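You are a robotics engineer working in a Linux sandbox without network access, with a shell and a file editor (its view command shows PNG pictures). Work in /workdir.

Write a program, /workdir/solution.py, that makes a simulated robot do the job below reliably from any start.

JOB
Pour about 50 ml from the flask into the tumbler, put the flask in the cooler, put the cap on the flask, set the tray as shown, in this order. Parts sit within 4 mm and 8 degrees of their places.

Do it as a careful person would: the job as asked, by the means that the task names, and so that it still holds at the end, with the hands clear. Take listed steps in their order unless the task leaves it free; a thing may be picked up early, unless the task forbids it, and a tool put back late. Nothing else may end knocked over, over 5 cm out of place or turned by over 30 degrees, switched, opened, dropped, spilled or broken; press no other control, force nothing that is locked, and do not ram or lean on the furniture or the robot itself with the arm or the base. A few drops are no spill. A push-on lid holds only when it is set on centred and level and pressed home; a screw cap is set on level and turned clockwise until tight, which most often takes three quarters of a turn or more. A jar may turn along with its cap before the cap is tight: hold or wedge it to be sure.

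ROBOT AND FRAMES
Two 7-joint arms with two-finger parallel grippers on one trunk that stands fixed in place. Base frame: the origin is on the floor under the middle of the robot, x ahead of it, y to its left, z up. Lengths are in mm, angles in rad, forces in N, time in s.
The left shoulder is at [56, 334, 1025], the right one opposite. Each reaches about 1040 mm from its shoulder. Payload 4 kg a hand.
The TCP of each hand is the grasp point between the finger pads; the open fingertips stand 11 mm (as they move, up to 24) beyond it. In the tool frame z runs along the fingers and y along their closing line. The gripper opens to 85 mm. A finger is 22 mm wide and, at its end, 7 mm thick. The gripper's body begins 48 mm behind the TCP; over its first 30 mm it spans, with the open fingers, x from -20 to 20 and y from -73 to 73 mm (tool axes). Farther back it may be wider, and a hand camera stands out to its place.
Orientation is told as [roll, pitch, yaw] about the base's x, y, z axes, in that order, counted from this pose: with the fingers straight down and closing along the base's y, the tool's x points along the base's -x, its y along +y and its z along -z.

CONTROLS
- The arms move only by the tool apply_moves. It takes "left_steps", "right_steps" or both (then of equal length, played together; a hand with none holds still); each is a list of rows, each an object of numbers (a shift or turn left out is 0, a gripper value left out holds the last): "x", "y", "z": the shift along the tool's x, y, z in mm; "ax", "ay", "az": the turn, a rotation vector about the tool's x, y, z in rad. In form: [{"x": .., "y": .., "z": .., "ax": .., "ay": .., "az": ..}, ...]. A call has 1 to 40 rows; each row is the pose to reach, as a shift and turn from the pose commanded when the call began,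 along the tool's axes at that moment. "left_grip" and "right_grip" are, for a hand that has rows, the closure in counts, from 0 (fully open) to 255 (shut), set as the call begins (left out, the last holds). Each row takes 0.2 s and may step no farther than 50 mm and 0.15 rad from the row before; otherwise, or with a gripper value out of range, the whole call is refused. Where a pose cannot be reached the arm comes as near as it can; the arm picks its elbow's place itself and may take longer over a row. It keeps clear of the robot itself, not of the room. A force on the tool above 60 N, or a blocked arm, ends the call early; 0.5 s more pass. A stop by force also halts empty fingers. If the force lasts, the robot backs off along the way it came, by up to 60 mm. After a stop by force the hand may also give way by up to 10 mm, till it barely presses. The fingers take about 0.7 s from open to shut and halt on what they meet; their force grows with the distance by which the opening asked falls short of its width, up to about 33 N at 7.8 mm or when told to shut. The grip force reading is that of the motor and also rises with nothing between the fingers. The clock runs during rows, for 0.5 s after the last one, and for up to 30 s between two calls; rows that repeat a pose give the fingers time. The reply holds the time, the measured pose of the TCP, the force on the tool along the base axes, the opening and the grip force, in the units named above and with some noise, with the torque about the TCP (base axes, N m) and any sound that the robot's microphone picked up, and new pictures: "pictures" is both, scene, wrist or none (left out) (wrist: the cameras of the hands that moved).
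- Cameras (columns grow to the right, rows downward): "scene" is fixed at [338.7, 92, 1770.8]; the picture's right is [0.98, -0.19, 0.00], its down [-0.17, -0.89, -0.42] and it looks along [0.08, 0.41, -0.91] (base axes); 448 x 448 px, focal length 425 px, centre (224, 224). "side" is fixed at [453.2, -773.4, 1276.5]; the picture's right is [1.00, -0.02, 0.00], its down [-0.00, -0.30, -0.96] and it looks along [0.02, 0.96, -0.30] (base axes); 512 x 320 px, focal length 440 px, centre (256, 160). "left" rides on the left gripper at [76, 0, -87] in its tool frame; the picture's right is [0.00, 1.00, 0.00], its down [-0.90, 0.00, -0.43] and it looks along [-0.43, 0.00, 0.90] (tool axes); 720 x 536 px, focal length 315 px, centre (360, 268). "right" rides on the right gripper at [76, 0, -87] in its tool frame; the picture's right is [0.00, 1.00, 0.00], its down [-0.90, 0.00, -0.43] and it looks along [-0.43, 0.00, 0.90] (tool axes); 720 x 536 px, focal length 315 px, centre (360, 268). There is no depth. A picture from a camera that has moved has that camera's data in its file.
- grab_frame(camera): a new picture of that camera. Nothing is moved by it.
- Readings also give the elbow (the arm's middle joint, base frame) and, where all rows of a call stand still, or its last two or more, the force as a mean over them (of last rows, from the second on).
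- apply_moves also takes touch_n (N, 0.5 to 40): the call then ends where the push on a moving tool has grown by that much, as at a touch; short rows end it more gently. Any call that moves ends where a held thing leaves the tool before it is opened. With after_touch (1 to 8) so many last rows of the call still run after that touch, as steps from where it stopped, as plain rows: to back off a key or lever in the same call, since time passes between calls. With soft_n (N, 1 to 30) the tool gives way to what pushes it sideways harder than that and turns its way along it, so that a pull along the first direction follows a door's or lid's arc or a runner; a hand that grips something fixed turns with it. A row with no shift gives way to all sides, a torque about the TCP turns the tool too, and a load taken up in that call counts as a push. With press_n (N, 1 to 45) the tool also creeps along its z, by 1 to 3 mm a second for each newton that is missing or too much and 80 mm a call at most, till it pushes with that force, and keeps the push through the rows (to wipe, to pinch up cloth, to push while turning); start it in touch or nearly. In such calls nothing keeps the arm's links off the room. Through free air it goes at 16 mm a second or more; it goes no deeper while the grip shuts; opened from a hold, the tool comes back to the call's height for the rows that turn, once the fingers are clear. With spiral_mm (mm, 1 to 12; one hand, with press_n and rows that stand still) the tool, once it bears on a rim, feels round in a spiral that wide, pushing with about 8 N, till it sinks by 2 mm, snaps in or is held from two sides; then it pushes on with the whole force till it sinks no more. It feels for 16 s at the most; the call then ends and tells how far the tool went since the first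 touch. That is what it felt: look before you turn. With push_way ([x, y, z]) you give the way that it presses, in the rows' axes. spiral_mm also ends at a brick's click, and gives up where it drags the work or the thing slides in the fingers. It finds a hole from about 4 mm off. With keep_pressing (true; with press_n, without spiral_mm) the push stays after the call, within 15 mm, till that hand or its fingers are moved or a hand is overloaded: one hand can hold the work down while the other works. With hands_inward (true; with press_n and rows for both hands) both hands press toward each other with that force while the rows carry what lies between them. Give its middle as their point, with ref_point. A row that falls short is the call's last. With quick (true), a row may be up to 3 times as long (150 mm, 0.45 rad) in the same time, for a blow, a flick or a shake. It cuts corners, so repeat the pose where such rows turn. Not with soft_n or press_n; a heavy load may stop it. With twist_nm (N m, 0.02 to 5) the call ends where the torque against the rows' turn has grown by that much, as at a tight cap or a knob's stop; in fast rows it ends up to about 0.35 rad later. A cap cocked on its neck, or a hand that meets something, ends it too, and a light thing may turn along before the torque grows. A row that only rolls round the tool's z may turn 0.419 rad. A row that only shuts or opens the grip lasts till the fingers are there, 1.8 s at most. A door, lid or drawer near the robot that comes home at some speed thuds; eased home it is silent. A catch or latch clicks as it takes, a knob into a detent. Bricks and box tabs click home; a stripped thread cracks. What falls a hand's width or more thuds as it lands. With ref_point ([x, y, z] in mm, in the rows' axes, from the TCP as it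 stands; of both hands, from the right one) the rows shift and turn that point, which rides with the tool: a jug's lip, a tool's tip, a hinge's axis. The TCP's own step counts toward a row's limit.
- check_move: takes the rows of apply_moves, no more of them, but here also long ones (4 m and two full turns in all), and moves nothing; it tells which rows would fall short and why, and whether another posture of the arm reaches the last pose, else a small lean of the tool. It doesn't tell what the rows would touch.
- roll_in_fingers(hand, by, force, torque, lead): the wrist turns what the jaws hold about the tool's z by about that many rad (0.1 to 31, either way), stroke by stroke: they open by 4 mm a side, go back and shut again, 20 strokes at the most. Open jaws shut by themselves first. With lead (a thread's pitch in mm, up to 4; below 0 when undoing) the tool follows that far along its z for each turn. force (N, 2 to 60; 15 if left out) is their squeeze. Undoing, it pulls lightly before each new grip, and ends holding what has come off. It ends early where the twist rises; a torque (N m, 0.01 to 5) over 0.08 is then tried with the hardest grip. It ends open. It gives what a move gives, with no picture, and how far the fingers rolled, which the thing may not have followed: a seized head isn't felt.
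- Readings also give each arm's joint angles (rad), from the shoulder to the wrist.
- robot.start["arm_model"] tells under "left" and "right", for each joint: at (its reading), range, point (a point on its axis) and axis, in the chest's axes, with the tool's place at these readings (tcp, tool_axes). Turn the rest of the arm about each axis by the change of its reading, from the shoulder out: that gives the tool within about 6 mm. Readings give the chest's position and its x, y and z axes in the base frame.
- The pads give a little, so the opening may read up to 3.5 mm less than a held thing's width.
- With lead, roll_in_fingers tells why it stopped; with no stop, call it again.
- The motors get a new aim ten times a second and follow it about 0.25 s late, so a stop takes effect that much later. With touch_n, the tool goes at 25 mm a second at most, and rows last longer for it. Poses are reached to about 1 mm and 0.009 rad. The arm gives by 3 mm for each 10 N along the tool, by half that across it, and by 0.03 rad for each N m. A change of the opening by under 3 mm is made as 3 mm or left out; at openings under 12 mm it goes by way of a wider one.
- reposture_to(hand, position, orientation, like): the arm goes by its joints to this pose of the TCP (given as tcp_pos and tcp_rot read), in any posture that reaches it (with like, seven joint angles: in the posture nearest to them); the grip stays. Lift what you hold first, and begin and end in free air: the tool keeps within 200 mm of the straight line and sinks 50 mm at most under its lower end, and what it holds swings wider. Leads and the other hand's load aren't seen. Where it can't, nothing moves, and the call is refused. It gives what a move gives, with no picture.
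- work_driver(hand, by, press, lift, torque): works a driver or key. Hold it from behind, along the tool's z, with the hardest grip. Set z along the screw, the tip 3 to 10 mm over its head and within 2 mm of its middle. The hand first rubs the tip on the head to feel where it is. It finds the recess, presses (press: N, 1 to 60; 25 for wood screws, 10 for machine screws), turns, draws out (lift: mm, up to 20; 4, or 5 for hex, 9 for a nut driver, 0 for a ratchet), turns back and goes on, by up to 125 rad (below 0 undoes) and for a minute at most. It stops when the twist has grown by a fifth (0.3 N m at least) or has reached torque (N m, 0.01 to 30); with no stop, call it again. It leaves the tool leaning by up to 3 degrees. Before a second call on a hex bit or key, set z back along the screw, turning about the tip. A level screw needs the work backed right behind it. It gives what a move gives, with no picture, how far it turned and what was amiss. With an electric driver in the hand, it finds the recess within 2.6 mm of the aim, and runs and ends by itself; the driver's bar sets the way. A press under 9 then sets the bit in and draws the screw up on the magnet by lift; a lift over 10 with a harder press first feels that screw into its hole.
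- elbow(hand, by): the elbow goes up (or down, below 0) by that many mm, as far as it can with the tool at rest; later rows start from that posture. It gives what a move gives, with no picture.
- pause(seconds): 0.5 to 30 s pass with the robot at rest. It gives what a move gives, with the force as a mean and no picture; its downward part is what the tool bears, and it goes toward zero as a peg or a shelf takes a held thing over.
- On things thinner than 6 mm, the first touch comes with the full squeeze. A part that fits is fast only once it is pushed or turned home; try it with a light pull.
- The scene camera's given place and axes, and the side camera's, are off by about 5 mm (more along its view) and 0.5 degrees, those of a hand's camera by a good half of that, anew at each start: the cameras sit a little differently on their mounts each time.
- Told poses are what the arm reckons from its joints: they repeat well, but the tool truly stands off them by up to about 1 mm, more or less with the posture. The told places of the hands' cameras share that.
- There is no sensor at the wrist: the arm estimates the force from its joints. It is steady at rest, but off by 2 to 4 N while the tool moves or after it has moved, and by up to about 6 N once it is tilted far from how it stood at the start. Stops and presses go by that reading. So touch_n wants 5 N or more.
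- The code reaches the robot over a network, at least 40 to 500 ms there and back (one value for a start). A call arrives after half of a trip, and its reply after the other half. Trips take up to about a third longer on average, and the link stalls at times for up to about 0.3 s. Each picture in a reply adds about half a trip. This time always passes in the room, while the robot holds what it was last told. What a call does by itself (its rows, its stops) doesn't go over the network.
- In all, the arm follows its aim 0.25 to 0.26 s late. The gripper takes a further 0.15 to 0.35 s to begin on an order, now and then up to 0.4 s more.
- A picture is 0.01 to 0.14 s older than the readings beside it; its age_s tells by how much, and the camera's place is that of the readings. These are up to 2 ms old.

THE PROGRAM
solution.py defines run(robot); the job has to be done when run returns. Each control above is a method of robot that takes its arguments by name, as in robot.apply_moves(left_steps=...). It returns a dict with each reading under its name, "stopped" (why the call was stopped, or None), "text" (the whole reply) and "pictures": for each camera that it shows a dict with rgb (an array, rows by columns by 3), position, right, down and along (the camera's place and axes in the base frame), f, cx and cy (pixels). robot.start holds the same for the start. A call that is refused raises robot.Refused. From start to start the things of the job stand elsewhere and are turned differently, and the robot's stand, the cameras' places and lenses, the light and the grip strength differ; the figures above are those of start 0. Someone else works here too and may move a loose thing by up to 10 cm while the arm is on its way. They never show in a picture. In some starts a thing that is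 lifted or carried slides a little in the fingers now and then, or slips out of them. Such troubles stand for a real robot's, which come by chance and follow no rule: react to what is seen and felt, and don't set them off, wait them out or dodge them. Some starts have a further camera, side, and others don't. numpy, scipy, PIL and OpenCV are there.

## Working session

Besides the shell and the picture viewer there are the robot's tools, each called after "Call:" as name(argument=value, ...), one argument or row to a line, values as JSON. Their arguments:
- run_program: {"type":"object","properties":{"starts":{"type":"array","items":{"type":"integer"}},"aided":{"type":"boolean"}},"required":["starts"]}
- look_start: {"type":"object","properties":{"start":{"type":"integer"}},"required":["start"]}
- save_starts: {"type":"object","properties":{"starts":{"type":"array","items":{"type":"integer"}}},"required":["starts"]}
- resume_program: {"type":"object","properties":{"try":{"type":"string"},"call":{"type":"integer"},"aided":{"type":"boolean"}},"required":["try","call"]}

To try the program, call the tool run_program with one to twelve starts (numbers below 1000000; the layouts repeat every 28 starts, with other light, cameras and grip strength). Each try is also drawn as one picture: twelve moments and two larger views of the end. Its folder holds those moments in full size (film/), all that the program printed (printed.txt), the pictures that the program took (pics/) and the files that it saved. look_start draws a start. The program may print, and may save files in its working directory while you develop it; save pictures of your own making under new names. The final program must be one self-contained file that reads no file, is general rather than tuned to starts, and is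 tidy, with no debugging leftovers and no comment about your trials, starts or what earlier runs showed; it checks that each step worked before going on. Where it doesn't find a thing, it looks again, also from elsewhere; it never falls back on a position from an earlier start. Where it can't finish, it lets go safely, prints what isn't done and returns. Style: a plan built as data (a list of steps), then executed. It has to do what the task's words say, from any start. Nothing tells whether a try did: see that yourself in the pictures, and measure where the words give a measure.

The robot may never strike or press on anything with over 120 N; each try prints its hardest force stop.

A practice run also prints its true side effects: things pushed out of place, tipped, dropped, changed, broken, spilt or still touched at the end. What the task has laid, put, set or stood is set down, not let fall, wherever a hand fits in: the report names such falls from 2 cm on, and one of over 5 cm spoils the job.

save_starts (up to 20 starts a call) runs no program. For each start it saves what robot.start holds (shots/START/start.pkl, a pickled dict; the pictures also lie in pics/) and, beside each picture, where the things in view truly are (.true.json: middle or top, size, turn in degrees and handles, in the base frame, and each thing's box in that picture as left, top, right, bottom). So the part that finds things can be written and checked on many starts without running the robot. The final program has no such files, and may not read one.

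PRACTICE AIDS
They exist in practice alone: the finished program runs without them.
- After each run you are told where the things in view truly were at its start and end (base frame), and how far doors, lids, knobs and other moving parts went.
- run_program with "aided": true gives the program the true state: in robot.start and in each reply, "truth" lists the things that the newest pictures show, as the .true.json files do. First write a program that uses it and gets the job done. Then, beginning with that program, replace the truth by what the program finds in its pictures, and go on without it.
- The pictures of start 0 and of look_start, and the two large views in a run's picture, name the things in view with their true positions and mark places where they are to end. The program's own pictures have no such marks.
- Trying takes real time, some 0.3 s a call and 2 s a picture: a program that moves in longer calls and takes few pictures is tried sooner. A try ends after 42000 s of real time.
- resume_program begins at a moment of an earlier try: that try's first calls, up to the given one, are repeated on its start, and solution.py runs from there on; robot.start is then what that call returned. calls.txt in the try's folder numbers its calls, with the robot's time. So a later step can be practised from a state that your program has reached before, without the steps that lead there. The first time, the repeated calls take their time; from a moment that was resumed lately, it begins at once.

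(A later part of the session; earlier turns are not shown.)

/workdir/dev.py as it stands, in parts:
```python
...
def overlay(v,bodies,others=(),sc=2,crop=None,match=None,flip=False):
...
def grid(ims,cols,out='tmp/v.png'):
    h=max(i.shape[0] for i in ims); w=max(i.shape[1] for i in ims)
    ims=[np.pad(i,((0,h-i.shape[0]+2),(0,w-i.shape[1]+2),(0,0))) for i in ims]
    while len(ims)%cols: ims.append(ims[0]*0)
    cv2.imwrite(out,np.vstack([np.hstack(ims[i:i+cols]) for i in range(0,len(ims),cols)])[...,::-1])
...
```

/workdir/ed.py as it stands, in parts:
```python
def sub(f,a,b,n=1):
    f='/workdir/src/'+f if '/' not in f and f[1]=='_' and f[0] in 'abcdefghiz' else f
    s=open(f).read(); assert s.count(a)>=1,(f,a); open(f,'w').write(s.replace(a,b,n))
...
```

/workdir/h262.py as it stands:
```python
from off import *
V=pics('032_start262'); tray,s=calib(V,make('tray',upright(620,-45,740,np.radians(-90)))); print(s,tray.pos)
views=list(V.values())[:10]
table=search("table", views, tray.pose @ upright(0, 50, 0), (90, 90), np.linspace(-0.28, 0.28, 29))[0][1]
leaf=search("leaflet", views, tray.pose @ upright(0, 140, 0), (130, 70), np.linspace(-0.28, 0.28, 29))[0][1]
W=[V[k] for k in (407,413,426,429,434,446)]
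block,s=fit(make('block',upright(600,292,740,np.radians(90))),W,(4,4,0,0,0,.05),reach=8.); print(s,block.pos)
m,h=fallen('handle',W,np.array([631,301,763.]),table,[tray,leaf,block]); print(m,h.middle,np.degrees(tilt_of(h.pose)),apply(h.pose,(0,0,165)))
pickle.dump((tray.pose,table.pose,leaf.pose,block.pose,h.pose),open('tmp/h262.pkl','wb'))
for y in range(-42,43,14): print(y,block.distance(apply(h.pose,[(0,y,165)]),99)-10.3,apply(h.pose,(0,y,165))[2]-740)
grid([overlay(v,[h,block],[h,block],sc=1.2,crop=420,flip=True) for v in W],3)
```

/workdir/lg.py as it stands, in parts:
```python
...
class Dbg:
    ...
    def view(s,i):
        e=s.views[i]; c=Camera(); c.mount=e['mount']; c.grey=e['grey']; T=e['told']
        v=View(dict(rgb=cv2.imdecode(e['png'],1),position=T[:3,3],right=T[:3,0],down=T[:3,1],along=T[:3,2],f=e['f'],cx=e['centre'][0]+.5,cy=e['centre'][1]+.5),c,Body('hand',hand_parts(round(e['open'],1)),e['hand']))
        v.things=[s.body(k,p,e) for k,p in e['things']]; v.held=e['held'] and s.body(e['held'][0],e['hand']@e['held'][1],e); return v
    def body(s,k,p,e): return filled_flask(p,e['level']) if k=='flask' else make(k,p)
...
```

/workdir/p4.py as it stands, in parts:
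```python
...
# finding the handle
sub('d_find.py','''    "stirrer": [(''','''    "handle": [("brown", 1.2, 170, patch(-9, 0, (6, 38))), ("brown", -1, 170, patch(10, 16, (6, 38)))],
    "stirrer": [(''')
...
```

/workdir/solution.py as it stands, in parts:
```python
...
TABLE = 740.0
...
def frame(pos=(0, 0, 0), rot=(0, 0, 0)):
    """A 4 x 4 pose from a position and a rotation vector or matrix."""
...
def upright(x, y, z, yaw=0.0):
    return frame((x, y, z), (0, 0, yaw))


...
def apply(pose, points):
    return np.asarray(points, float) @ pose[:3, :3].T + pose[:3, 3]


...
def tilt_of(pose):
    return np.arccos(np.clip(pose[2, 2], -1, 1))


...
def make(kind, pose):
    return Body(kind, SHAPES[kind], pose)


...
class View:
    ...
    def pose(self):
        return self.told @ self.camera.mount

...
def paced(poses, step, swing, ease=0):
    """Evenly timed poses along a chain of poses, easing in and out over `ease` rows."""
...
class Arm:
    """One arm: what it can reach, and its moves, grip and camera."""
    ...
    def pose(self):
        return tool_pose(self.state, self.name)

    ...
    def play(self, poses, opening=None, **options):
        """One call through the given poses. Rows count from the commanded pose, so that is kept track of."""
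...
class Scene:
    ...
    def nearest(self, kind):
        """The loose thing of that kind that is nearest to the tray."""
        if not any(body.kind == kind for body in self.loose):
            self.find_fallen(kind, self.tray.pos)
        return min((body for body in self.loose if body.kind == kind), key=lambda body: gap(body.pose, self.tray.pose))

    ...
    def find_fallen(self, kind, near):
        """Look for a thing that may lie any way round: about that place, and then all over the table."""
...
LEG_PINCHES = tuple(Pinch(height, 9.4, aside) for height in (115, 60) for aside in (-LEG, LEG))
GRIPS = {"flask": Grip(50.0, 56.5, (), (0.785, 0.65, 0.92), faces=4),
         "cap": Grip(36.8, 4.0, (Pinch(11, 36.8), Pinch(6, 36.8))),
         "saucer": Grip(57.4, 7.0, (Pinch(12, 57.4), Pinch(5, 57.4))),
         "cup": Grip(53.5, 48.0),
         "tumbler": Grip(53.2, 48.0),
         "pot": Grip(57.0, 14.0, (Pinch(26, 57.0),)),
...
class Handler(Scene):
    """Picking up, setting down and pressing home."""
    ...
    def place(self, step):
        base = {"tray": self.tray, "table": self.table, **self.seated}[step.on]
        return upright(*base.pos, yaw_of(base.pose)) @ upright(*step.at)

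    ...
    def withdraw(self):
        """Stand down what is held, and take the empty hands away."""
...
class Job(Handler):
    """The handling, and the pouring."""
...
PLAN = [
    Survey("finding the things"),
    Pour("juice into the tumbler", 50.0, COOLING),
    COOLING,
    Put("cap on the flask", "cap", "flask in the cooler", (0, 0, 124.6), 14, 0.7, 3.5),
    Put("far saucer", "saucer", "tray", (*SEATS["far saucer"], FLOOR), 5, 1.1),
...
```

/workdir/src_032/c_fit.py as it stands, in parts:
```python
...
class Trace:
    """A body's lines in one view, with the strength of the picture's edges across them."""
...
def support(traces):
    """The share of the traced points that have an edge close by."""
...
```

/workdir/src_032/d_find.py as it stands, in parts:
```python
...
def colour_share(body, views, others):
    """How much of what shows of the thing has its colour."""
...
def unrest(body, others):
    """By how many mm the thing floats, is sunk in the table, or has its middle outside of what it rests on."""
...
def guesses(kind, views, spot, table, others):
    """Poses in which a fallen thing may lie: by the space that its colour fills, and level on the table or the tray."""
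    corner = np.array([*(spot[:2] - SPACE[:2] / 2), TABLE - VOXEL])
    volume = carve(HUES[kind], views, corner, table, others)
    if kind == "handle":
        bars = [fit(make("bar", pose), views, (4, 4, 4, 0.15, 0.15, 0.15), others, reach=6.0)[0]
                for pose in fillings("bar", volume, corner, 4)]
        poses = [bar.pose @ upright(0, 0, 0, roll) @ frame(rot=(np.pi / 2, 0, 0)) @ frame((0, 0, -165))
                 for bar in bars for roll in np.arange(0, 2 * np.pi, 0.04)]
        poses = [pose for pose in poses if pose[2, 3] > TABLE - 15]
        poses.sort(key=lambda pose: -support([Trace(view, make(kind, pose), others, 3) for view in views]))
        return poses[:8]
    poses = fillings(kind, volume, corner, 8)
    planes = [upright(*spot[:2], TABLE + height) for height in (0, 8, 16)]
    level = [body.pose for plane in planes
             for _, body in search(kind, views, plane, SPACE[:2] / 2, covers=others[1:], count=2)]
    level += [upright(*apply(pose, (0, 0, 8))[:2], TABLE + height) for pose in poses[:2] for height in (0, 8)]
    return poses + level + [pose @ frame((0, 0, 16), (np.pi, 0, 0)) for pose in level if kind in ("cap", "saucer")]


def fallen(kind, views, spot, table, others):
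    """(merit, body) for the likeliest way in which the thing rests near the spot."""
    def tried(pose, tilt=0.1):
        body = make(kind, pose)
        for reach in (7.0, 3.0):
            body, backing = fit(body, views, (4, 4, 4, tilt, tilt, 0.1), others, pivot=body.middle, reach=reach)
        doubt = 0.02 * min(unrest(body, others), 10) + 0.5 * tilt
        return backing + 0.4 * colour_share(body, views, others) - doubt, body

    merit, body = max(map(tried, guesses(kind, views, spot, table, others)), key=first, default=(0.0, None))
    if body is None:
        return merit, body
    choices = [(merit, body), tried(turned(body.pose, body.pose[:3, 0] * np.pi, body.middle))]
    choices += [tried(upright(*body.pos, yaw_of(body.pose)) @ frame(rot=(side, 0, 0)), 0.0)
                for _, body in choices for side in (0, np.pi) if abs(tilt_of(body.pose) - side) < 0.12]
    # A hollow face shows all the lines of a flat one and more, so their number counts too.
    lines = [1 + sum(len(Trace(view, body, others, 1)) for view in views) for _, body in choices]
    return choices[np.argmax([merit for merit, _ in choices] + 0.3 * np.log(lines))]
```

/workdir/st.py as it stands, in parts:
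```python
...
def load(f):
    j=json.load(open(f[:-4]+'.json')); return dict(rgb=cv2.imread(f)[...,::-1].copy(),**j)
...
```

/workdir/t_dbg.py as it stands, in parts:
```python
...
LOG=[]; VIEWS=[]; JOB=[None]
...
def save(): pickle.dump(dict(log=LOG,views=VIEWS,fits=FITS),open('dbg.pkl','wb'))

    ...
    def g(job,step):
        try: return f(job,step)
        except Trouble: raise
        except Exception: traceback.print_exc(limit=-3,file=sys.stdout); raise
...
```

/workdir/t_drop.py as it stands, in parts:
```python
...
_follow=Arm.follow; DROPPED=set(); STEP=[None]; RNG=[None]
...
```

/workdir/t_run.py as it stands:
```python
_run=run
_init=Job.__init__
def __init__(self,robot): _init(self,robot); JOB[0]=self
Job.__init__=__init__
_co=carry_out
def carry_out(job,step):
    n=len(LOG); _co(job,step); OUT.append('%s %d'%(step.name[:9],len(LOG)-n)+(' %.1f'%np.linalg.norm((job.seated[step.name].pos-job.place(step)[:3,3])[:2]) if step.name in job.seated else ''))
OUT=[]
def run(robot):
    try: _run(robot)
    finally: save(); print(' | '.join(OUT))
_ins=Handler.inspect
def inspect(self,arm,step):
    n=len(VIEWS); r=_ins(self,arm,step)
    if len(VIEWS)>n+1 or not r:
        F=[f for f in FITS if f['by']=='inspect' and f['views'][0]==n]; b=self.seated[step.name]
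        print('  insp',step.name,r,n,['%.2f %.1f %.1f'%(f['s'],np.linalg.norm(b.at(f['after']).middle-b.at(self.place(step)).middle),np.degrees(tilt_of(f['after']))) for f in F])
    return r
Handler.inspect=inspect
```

```bash
cd /workdir && cat >> h262.py <<'E'
cams={('left' if 'left' in glob.glob(f'runs/032_start262/pics/{k:03d}_*.png')[0] else 'right'):(v.camera.mount,v.camera.grey) for k,v in list(V.items())[:10]}
pickle.dump(cams,open('tmp/h262c.pkl','wb')); print(cams.keys())
E
python h262.py | tail -1; python - <<'E'
import pickle,numpy as np
S=pickle.load(open('/workdir/shots/10/start.pkl','rb')); P=pickle.load(open('/workdir/tmp/h262.pkl','rb')); C=pickle.load(open('/workdir/tmp/h262c.pkl','rb'))
am={h:{k:np.array(v).tolist() for k,v in S['arm_model'][h].items()} for h in('left','right')}
open('/workdir/t_res.py','w').write(f'''
AM={am!r}
PS={[p.tolist() for p in P]!r}
CS={ {h:(m.tolist(),g.tolist()) for h,(m,g) in C.items()}!r}
def run(robot):
    if 'arm_model' not in robot.start: robot.start['arm_model']=AM
    j=Job(robot); tp,tb,lf,bl,hp=map(np.array,PS)
    j.tray=make('tray',tp); j.table=make('table',tb); j.leaflet=make('leaflet',lf); j.room=make('neighbours',tb); j.loose=[make('block',bl)]; j.level=40
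    for s in PLAN[2:-1]: j.seated[s.name]=make(s.kind,j.place(s))
    for a in j.arms: a.camera.mount[:]=CS[a.name][0]; a.camera.grey=np.array(CS[a.name][1],np.float32)
    try:
        j.find_fallen('handle',bl[:3,3]); carry_out(j,PLAN[-1])
    finally: save(); j.withdraw()
''')
open('/workdir/t_leg.py','w').write('''
_lay=Handler.lay_anew; _G=GRIPS['handle']; GRIPS['handle']=_G._replace(pinches=LEG_PINCHES)
def lay_anew(self,body):
    print('lay anew',len(LOG)); _lay(self,body); GRIPS['handle']=_G; b=self.nearest('handle'); print('laid',len(LOG),b.middle,np.degrees(tilt_of(b.pose)))
Handler.lay_anew=lay_anew
''')
E
cat src/*.py t_dbg.py t_run.py t_res.py > solution.py
```

```text
dict_keys(['left', 'right'])
```

Call:
resume_program(
  try="032_start262",
  call=365,
  aided=true,
)

```text
start 262: the program ran to its end; ended at 823 s after 72 calls; force stops 0; side effects: none; picture: runs/034_start262/film.png
truly, at the start (base frame, mm): flask middle [527.0, -320.0, 809.0], turned -179.0 degrees; tumbler middle [533.0, -241.0, 774.0], turned -3.0 degrees; cooler top [660.0, -97.0, 748.0], turned 90.0 degrees; bamboo drinks tray middle [620.0, -45.0, 760.0], turned -90.0 degrees; wooden saucer middle [477.0, 100.0, 748.0], turned -19.0 degrees; wooden saucer middle [579.0, 157.0, 748.0], turned -63.0 degrees; blue tea cup middle [789.0, 286.0, 774.0], turned 130.0 degrees; drink stirrer middle [576.0, 270.0, 799.0], turned -90.0 degrees; drink stirrer middle [624.0, 270.0, 799.0], turned -90.0 degrees; smoked plum pot middle [613.0, -265.0, 758.0], turned 71.0 degrees; toothpick pot middle [557.0, -398.0, 769.0], turned -167.0 degrees; wooden pot lid middle [782.0, -380.0, 755.0], turned 98.0 degrees; carrying handle middle [600.0, 310.0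, 833.0], turned -90.0 degrees; drilled block middle [600.0, 292.0, 756.0], turned 0.0 degrees; cap middle [493.0, -453.0, 748.0], turned -117.0 degrees
truly, at the end (base frame, mm): flask middle [660.0, -97.0, 817.0], turned -89.0 degrees; tumbler middle [579.0, 53.0, 794.0], turned 11.0 degrees; cooler top [660.0, -97.0, 748.0], turned 90.0 degrees; bamboo drinks tray middle [620.0, -45.0, 760.0], turned -90.0 degrees; wooden saucer middle [580.0, 53.0, 756.0], turned -44.0 degrees; wooden saucer middle [661.0, 53.0, 756.0], turned -63.0 degrees; blue tea cup middle [661.0, 53.0, 794.0], turned 101.0 degrees; drink stirrer middle [596.0, -8.0, 802.0], turned -30.0 degrees; drink stirrer middle [644.0, -8.0, 802.0], turned 180.0 degrees; smoked plum pot middle [580.0, -144.0, 766.0], turned 131.0 degrees; toothpick pot middle [668.0, -160.0, 777.0], turned -124.0 degrees; wooden pot lid middle [580.0, -144.0, 794.0], turned 84.0 degrees; carrying handle middle [620.0, -45.0, 836.0], turned -90.0 degrees; handle divider middle [560.0, -545.0, 809.0], turned -90.0 degrees; scrubbing brush middle [415.0, -570.0, 779.0], turned -90.0 degrees; folded blue t-shirt middle [435.0, 536.0, 770.0], turned -89.0 degrees
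```

```bash
cd /workdir && cat src/*.py t_dbg.py t_run.py t_leg.py t_res.py > solution.py
```

```text
(no output)
```

Call:
resume_program(
  try="032_start262",
  call=365,
  aided=true,
)

```text
start 262: the program ran to its end; ended at 1107 s after 187 calls; force stops 0; side effects: none; picture: runs/035_start262/film.png
truly, at the start (base frame, mm): flask middle [527.0, -320.0, 809.0], turned -179.0 degrees; tumbler middle [533.0, -241.0, 774.0], turned -3.0 degrees; cooler top [660.0, -97.0, 748.0], turned 90.0 degrees; bamboo drinks tray middle [620.0, -45.0, 760.0], turned -90.0 degrees; wooden saucer middle [477.0, 100.0, 748.0], turned -19.0 degrees; wooden saucer middle [579.0, 157.0, 748.0], turned -63.0 degrees; blue tea cup middle [789.0, 286.0, 774.0], turned 130.0 degrees; drink stirrer middle [576.0, 270.0, 799.0], turned -90.0 degrees; drink stirrer middle [624.0, 270.0, 799.0], turned -90.0 degrees; smoked plum pot middle [613.0, -265.0, 758.0], turned 71.0 degrees; toothpick pot middle [557.0, -398.0, 769.0], turned -167.0 degrees; wooden pot lid middle [782.0, -380.0, 755.0], turned 98.0 degrees; carrying handle middle [600.0, 310.0, 833.0], turned -90.0 degrees; drilled block middle [600.0, 292.0, 756.0], turned 0.0 degrees; cap middle [493.0, -453.0, 748.0], turned -117.0 degrees
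truly, at the end (base frame, mm): flask middle [660.0, -97.0, 817.0], turned -89.0 degrees; tumbler middle [579.0, 53.0, 794.0], turned 11.0 degrees; cooler top [660.0, -97.0, 748.0], turned 90.0 degrees; bamboo drinks tray middle [620.0, -45.0, 760.0], turned -90.0 degrees; wooden saucer middle [580.0, 53.0, 756.0], turned -44.0 degrees; wooden saucer middle [661.0, 53.0, 756.0], turned -63.0 degrees; blue tea cup middle [661.0, 53.0, 794.0], turned 101.0 degrees; drink stirrer middle [597.0, -8.0, 802.0], turned -30.0 degrees; drink stirrer middle [644.0, -8.0, 802.0], turned 180.0 degrees; smoked plum pot middle [580.0, -144.0, 766.0], turned 131.0 degrees; toothpick pot middle [668.0, -159.0, 777.0], turned -124.0 degrees; wooden pot lid middle [580.0, -144.0, 794.0], turned 84.0 degrees; carrying handle middle [620.0, -45.0, 836.0], turned -90.0 degrees; handle divider middle [560.0, -545.0, 809.0], turned -90.0 degrees; scrubbing brush middle [415.0, -570.0, 779.0], turned -90.0 degrees; folded blue t-shirt middle [435.0, 536.0, 770.0], turned -89.0 degrees
lay anew 40
laid 127 [ 552.4 -344.2  748.3] 88.90988023681261
```

```bash
cd /workdir && python lg.py 035_start262 40 128 | grep -v check_move | cut -c1-170 | head -75
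```

```text
40 l travel/lift_elbow elbow {'hand': 'left', 'by': 64.0894454468164} [533.4 377.7 875.8] w84.3 F[-0.1, 0.4, -0.9] 
42 l go/travel  {'left_grip': 191} [673.4 362.4 803.8] w21.7 F[-2.6, 0.7, 0.5] 
43 l lay_anew/take view[8] handle 0.59 [ 0.22 -0.58 -0.31] 0.1d
44 l take/move   [675.  362.2 804.8] w21.7 F[-3.4, 0.5, 0.2] 
45 l take/move  {'touch_n': 8} [674.1 362.2 768.8] w21.7 F[-0.3, 1.1, 0.6] 
46 l take/close_on view[9] handle 0.63 [ 0.04 -0.38  0.07] 0.1d
47 l close_on/grip  {'left_grip': 254} [674.2 362.1 768.5] w9.6 F[-0.3, 0.9, 1.1] 
48 l rise/move   [674.7 362.2 814.2] w9.6 F[-1.6, -0.7, -0.1] 
49 l close_on/watch view[10] handle 0.56 [ 0.17  0.25 -2.99] 0.9d handle 0.60 [-1.32  0.32 -4.21] 1.8d handle 0.58 [ 4.42 -7.91 -2.18] 0.9d handle 0.09 [-0.22  0.46 -0.67
51 l go/travel   [ 560.1 -263.8  827.4] w9.6 F[-0.4, 0.5, 0.3] 
52 l lay_anew/move   [ 560.6 -263.9  777.7] w9.6 F[-1.7, 1.4, -0.5] 
53 l lay_anew/move  {'touch_n': 6} [ 560.2 -264.8  766.3] w9.6 F[-0.9, 2.1, 1.8] {'stopped': "stopped in row 12 (left hand): the force on the tool changed by as much as w
54 l release/grip  {'left_grip': 203} [ 560.1 -264.8  766.2] w17.7 F[-0.5, 2.0, 1.2] 
55 l release/move   [ 560.5 -264.5  802.3] w17.7 F[-2.4, -0.3, 0.9] 
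56 l rise/move   [ 560.  -264.9  846.9] w17.7 F[-1.1, 1.2, -0.2] 
58 l rest/travel   [ 529.8 -264.9  950.1] w17.7 F[-0.1, 1.5, 0.1] 
59 l rest/go_home reposture_to {'hand': 'left', 'position': [661.4599619369609, 41.302107068152985, 982.545923381543], 'orientation': [0.035821926562817685, 0.33319218043
60 l rest/go_home reposture_to {'hand': 'left', 'position': [624.8143072512958, 336.1712824313621, 1048.2857815281413], 'orientation': [0.04422444522728841, 0.14221473462
61 l rest/go_home reposture_to {'hand': 'left', 'position': [456.45729076775547, 544.6544714393935, 1126.0450506444463], 'orientation': [6.397518447176509e-05, 0.00162459
63 r go/travel  {'right_grip': 2} [ 564.8 -339.  1031.6] w84.3 F[-0.4, -0.8, 1.2] 
64 r look_round/look view[11]
66 r go/travel  {'right_grip': 2} [ 495.6 -494.4  970.7] w84.3 F[0.9, 1.6, 1.6] 
67 r look_round/look view[12]
68 r travel/lift_elbow elbow {'hand': 'right', 'by': 50.063124532896154} [ 495.7 -494.   970.4] w84.3 F[0.2, 0.2, 1.7] 
70 r go/travel  {'right_grip': 2} [ 383.2 -455.7  922.7] w84.3 F[-1.3, 0.3, 2.8] 
71 r look_round/look view[13]
73 r go/travel  {'right_grip': 2} [ 455.  -208.2  970.1] w84.3 F[-0.1, -0.1, 1.0] 
74 r look_round/look view[14]
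75 r rest/go_home reposture_to {'hand': 'right', 'position': [570.8733414655497, -371.56719238533015, 977.951328427277], 'orientation': [-0.4994275363350166, 0.4660355847
76 r rest/go_home reposture_to {'hand': 'right', 'position': [570.1136439173657, -607.7450938140798, 1128.5413756538312], 'orientation': [-1.0335040596872944, 0.164430859
77 r rest/go_home reposture_to {'hand': 'right', 'position': [570.2113042254948, -607.5453045029878, 1128.524157381871], 'orientation': [-0.8276752118988178, 0.7285427098
78 r rest/go_home reposture_to {'hand': 'right', 'position': [570.1719891431551, -607.4110756687323, 1128.3551229755665], 'orientation': [8.889240495757456e-05, 1.0417153
79 r rest/go_home reposture_to {'hand': 'right', 'position': [542.5282347022998, -592.3167246736546, 1091.3756188123925], 'orientation': [9.280644071463229e-05, 0.5216883
80 r rest/go_home reposture_to {'hand': 'right', 'position': [456.45920611565145, -545.3044525020282, 1126.0444563709898], 'orientation': [9.433181438800453e-05, 0.001661
82 r go/travel  {'right_grip': 2} [ 539.9 -341.8  914.1] w84.3 F[0.6, -1.6, 0.7] 
83 r look_round/look view[15]
85 r go/travel  {'right_grip': 2} [ 496.3 -412.7  887.1] w84.3 F[0.1, 0.2, 0.7] 
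86 r look_round/look view[16]
87 r travel/lift_elbow elbow {'hand': 'right', 'by': 44.22385027322707} [ 496.4 -412.5  887.2] w84.3 F[-1.4, -0.2, 0.7] 
89 r go/travel  {'right_grip': 2} [ 499.3 -341.2  905.5] w84.3 F[-0.3, -1.8, 0.5] 
90 r look_round/look view[17]
92 r go/travel  {'right_grip': 2} [ 478.6 -244.7  860.6] w84.3 F[0.6, -0.9, 2.9] 
93 r look_round/look view[18]
94 r travel/lift_elbow elbow {'hand': 'right', 'by': 141.54047983868622} [ 478.8 -245.1  860.7] w84.3 F[0.7, 0.5, 2.7] 
96 r go/travel  {'right_grip': 2} [ 579.2 -384.4 1031.8] w84.3 F[0.6, -0.5, 1.5] 
97 r look_round/look view[19]
99 r go/travel  {'right_grip': 2} [ 456.4 -504.2  970.3] w84.3 F[-1.3, 0.1, 1.2] 
100 r look_round/look view[20]
101 r travel/lift_elbow elbow {'hand': 'right', 'by': 48.35034643832637} [ 456.7 -503.9  969.6] w84.3 F[-1.8, 0.5, 1.6] 
103 r go/travel  {'right_grip': 2} [ 389.2 -484.   923. ] w84.3 F[1.7, 0.4, 2.5] 
104 r look_round/look view[21]
106 r go/travel  {'right_grip': 2} [ 479.7 -243.6  970.4] w84.3 F[1.0, -0.7, 0.0] 
107 r look_round/look view[22]
108 r rest/go_home reposture_to {'hand': 'right', 'position': [578.0499730967184, -399.339420276081, 982.1624398219486], 'orientation': [-0.5032976973487482, 0.4945486991
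109 r rest/go_home reposture_to {'hand': 'right', 'position': [570.1180186829685, -607.7405398853896, 1128.5442077096436], 'orientation': [-1.0282342983467139, 0.21075447
110 r rest/go_home reposture_to {'hand': 'right', 'position': [570.2119575241258, -607.5423965341965, 1128.5227539576522], 'orientation': [-0.8108974989014284, 0.74827299
111 r rest/go_home reposture_to {'hand': 'right', 'position': [570.1719891431551, -607.4110756687323, 1128.3551229755665], 'orientation': [8.889240495757456e-05, 1.041715
112 r rest/go_home reposture_to {'hand': 'right', 'position': [542.5282347022998, -592.3167246736546, 1091.3756188123925], 'orientation': [9.280644071463229e-05, 0.521688
113 r rest/go_home reposture_to {'hand': 'right', 'position': [456.45920611565145, -545.3044525020282, 1126.0444563709898], 'orientation': [9.433181438800453e-05, 0.00166
115 r go/travel  {'right_grip': 2} [ 538.5 -343.8  914.4] w84.3 F[0.6, -0.7, 1.0] 
116 r look_round/look view[23]
118 r go/travel  {'right_grip': 2} [ 494.6 -414.2  888.2] w84.3 F[-1.5, -0.6, 1.2] 
119 r look_round/look view[24]
120 r travel/lift_elbow elbow {'hand': 'right', 'by': 43.82432811336412} [ 494.5 -413.9  887.9] w84.3 F[-1.3, -1.7, 0.7] 
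122 r go/travel  {'right_grip': 2} [ 498.1 -342.5  906.3] w84.3 F[-1.6, -2.6, -0.8] 
123 r look_round/look view[25]
125 r go/travel  {'right_grip': 2} [ 478.4 -246.   861.1] w84.3 F[0.3, -0.9, 2.9] 
126 r look_round/look view[26]
127 r travel/lift_elbow elbow {'hand': 'right', 'by': 139.9485282030987} [ 477.9 -245.9  861.1] w84.3 F[1.1, 0.8, 1.1] 
```

```bash
cd /workdir && cat > h35.py <<'E'
from lg import *
D=Dbg('035_start262'); V={i:D.view(i) for i in range(11,27)}
others=V[11].things; table=make('table',D.views[11]['table']); T=np.array([552.4,-344.2,748.3]); ims=[]
for idx in ((11,12,13,14),(11,13,15,16,17,18),(19,20,21,22),(19,21,23,24,25,26)):
    W=[V[i] for i in idx]; m,b=fallen('handle',W,T,table,others)
    print(idx,round(m,2),b.middle,np.degrees(tilt_of(b.pose)).round(),'sup %.2f col %.2f unrest %.1f'%(support([Trace(v,b,others,3) for v in W]),colour_share(b,W,others),unrest(b,others)))
    ims+=[overlay(v,[b],sc=1.,crop=330,flip=True) for v in W[-4:]]
grid(ims,4)
E
python h35.py
```

```text
(11, 12, 13, 14) 0.72 [ 553.42 -342.42  740.74] 88.0 sup 0.58 col 0.79 unrest 6.2
(11, 13, 15, 16, 17, 18) 0.71 [ 552.89 -343.58  744.42] 86.0 sup 0.58 col 0.96 unrest 33.4
(19, 20, 21, 22) 0.92 [ 552.66 -343.83  748.48] 89.0 sup 0.60 col 0.95 unrest 0.0
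(19, 21, 23, 24, 25, 26) 0.84 [ 552.92 -343.86  746.43] 88.0 sup 0.59 col 0.94 unrest 3.8
```

View /workdir/tmp/v.png

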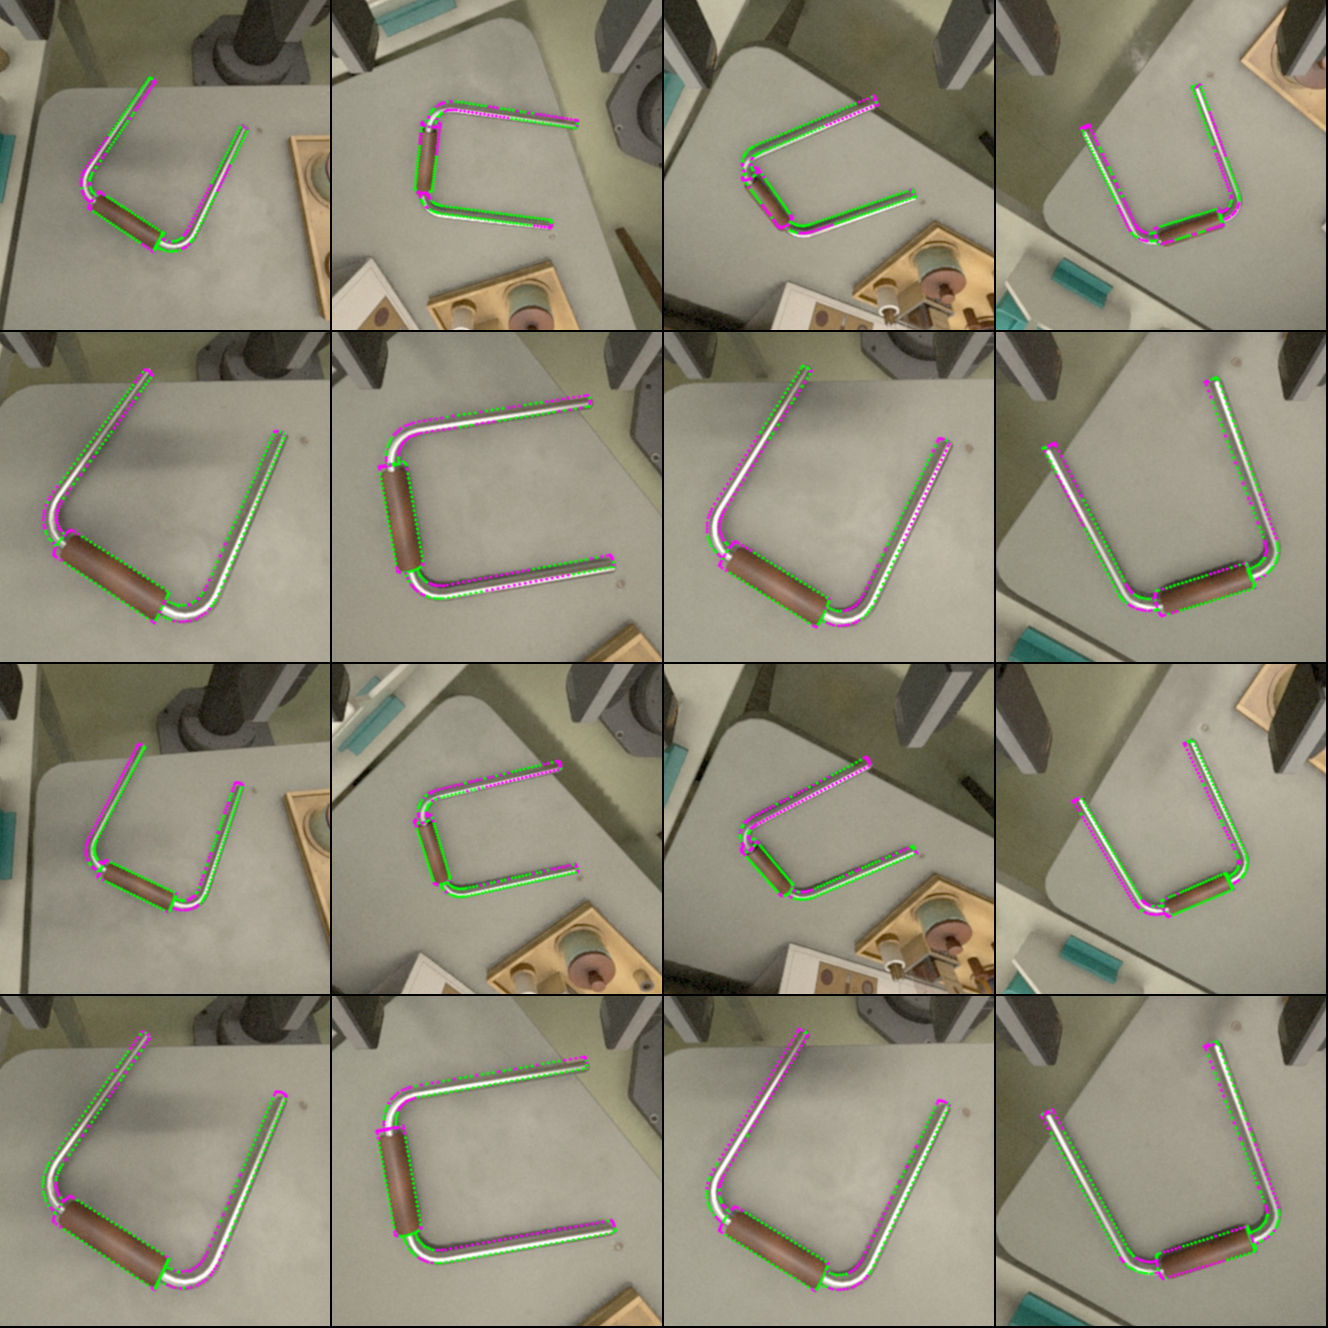

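```bash
cd /workdir && python - <<'E'
from ed import *
sub('d_find.py','''    # A hollow face shows''','''    if kind == "handle":
        bar = upright(*apply(body.pose, (0, 0, 165))[:2], TABLE + 10.3, np.arctan2(body.pose[1, 2], body.pose[0, 2]))
        choices.append(tried(bar @ frame(rot=(0, np.arccos((10.3 - 4.7) / 165), 0)) @ frame((0, 0, -165)), 0.0))
    # A hollow face shows''')
E
python h35.py; python h262.py | sed -n 3p
cat > t_drop2.py <<'E'

DROP=('stirrer','handle'); DROPPED.add('near stirrer')
def follow(self,legs,step=45.,swing=.13,ease=1,**o):
    if self.held and self.held.kind in DROP and traceback.extract_stack()[-2].name=='travel' and STEP[0] not in DROPPED:
        DROPPED.add(STEP[0])
        RNG[0]=RNG[0] or np.random.default_rng(int(abs(self.aim[0,3])*1000))
        poses=[self.aim]
        for leg in legs: poses+=paced([poses[-1],*leg],step,swing,ease)+leg[-1:]
        poses=poses[1:]; k=min(int(RNG[0].integers(1,7)),len(poses)-4)
        self.play(poses[:k]); self.play(poses[k:k+3],self.opening+9); r=self.play([self.aim]*2,0.)
        return dict(r,stopped='drop %d'%len(LOG))
    return _follow(self,legs,step,swing,ease,**o)
Arm.follow=follow
E
cat src/*.py t_dbg.py t_run.py t_drop.py t_drop2.py > solution.py; awk 'length>120' src/*.py | wc -l
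```

```text
(11, 12, 13, 14) 0.82 [ 555.04 -344.8   743.86] 88.0 sup 0.53 col 0.85 unrest 2.3
(11, 13, 15, 16, 17, 18) 0.85 [ 552.98 -343.51  743.97] 88.0 sup 0.53 col 0.91 unrest 2.2
(19, 20, 21, 22) 0.92 [ 552.66 -343.83  748.48] 89.0 sup 0.60 col 0.95 unrest 0.0
(19, 21, 23, 24, 25, 26) 0.89 [ 553.59 -343.77  744.46] 88.0 sup 0.56 col 0.92 unrest 1.7
1.0083245071185212 [630.68 301.77 763.83] 94.19600117442234 [666.   233.17 758.17]
0
```

```bash
cd /workdir && python - <<'E'
from ed import *
sub('d_find.py','def tried(pose, tilt=0.1):','def tried(pose, tilt=0.1, rise=4.0):')
sub('d_find.py','(4, 4, 4, tilt, tilt, 0.1), others, pivot=body.middle, reach=reach)','(4, 4, rise, tilt, tilt, 0.1), others, pivot=body.middle, reach=reach)')
sub('d_find.py','@ frame((0, 0, -165)), 0.0))','@ frame((0, 0, -165)), 0.0, 0.0))')
E
python h35.py; awk 'length>120' src/*.py; cat src/*.py t_dbg.py t_run.py t_drop.py t_drop2.py > solution.py
```

```text
(11, 12, 13, 14) 0.96 [ 553.36 -342.85  747.67] 88.0 sup 0.59 col 0.94 unrest 0.0
(11, 13, 15, 16, 17, 18) 0.9 [ 552.37 -344.11  747.67] 88.0 sup 0.51 col 0.96 unrest 0.0
(19, 20, 21, 22) 1.01 [ 553.78 -342.14  747.67] 88.0 sup 0.63 col 0.94 unrest 0.0
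(19, 21, 23, 24, 25, 26) 0.89 [ 552.53 -343.89  747.67] 88.0 sup 0.51 col 0.96 unrest 0.0
```

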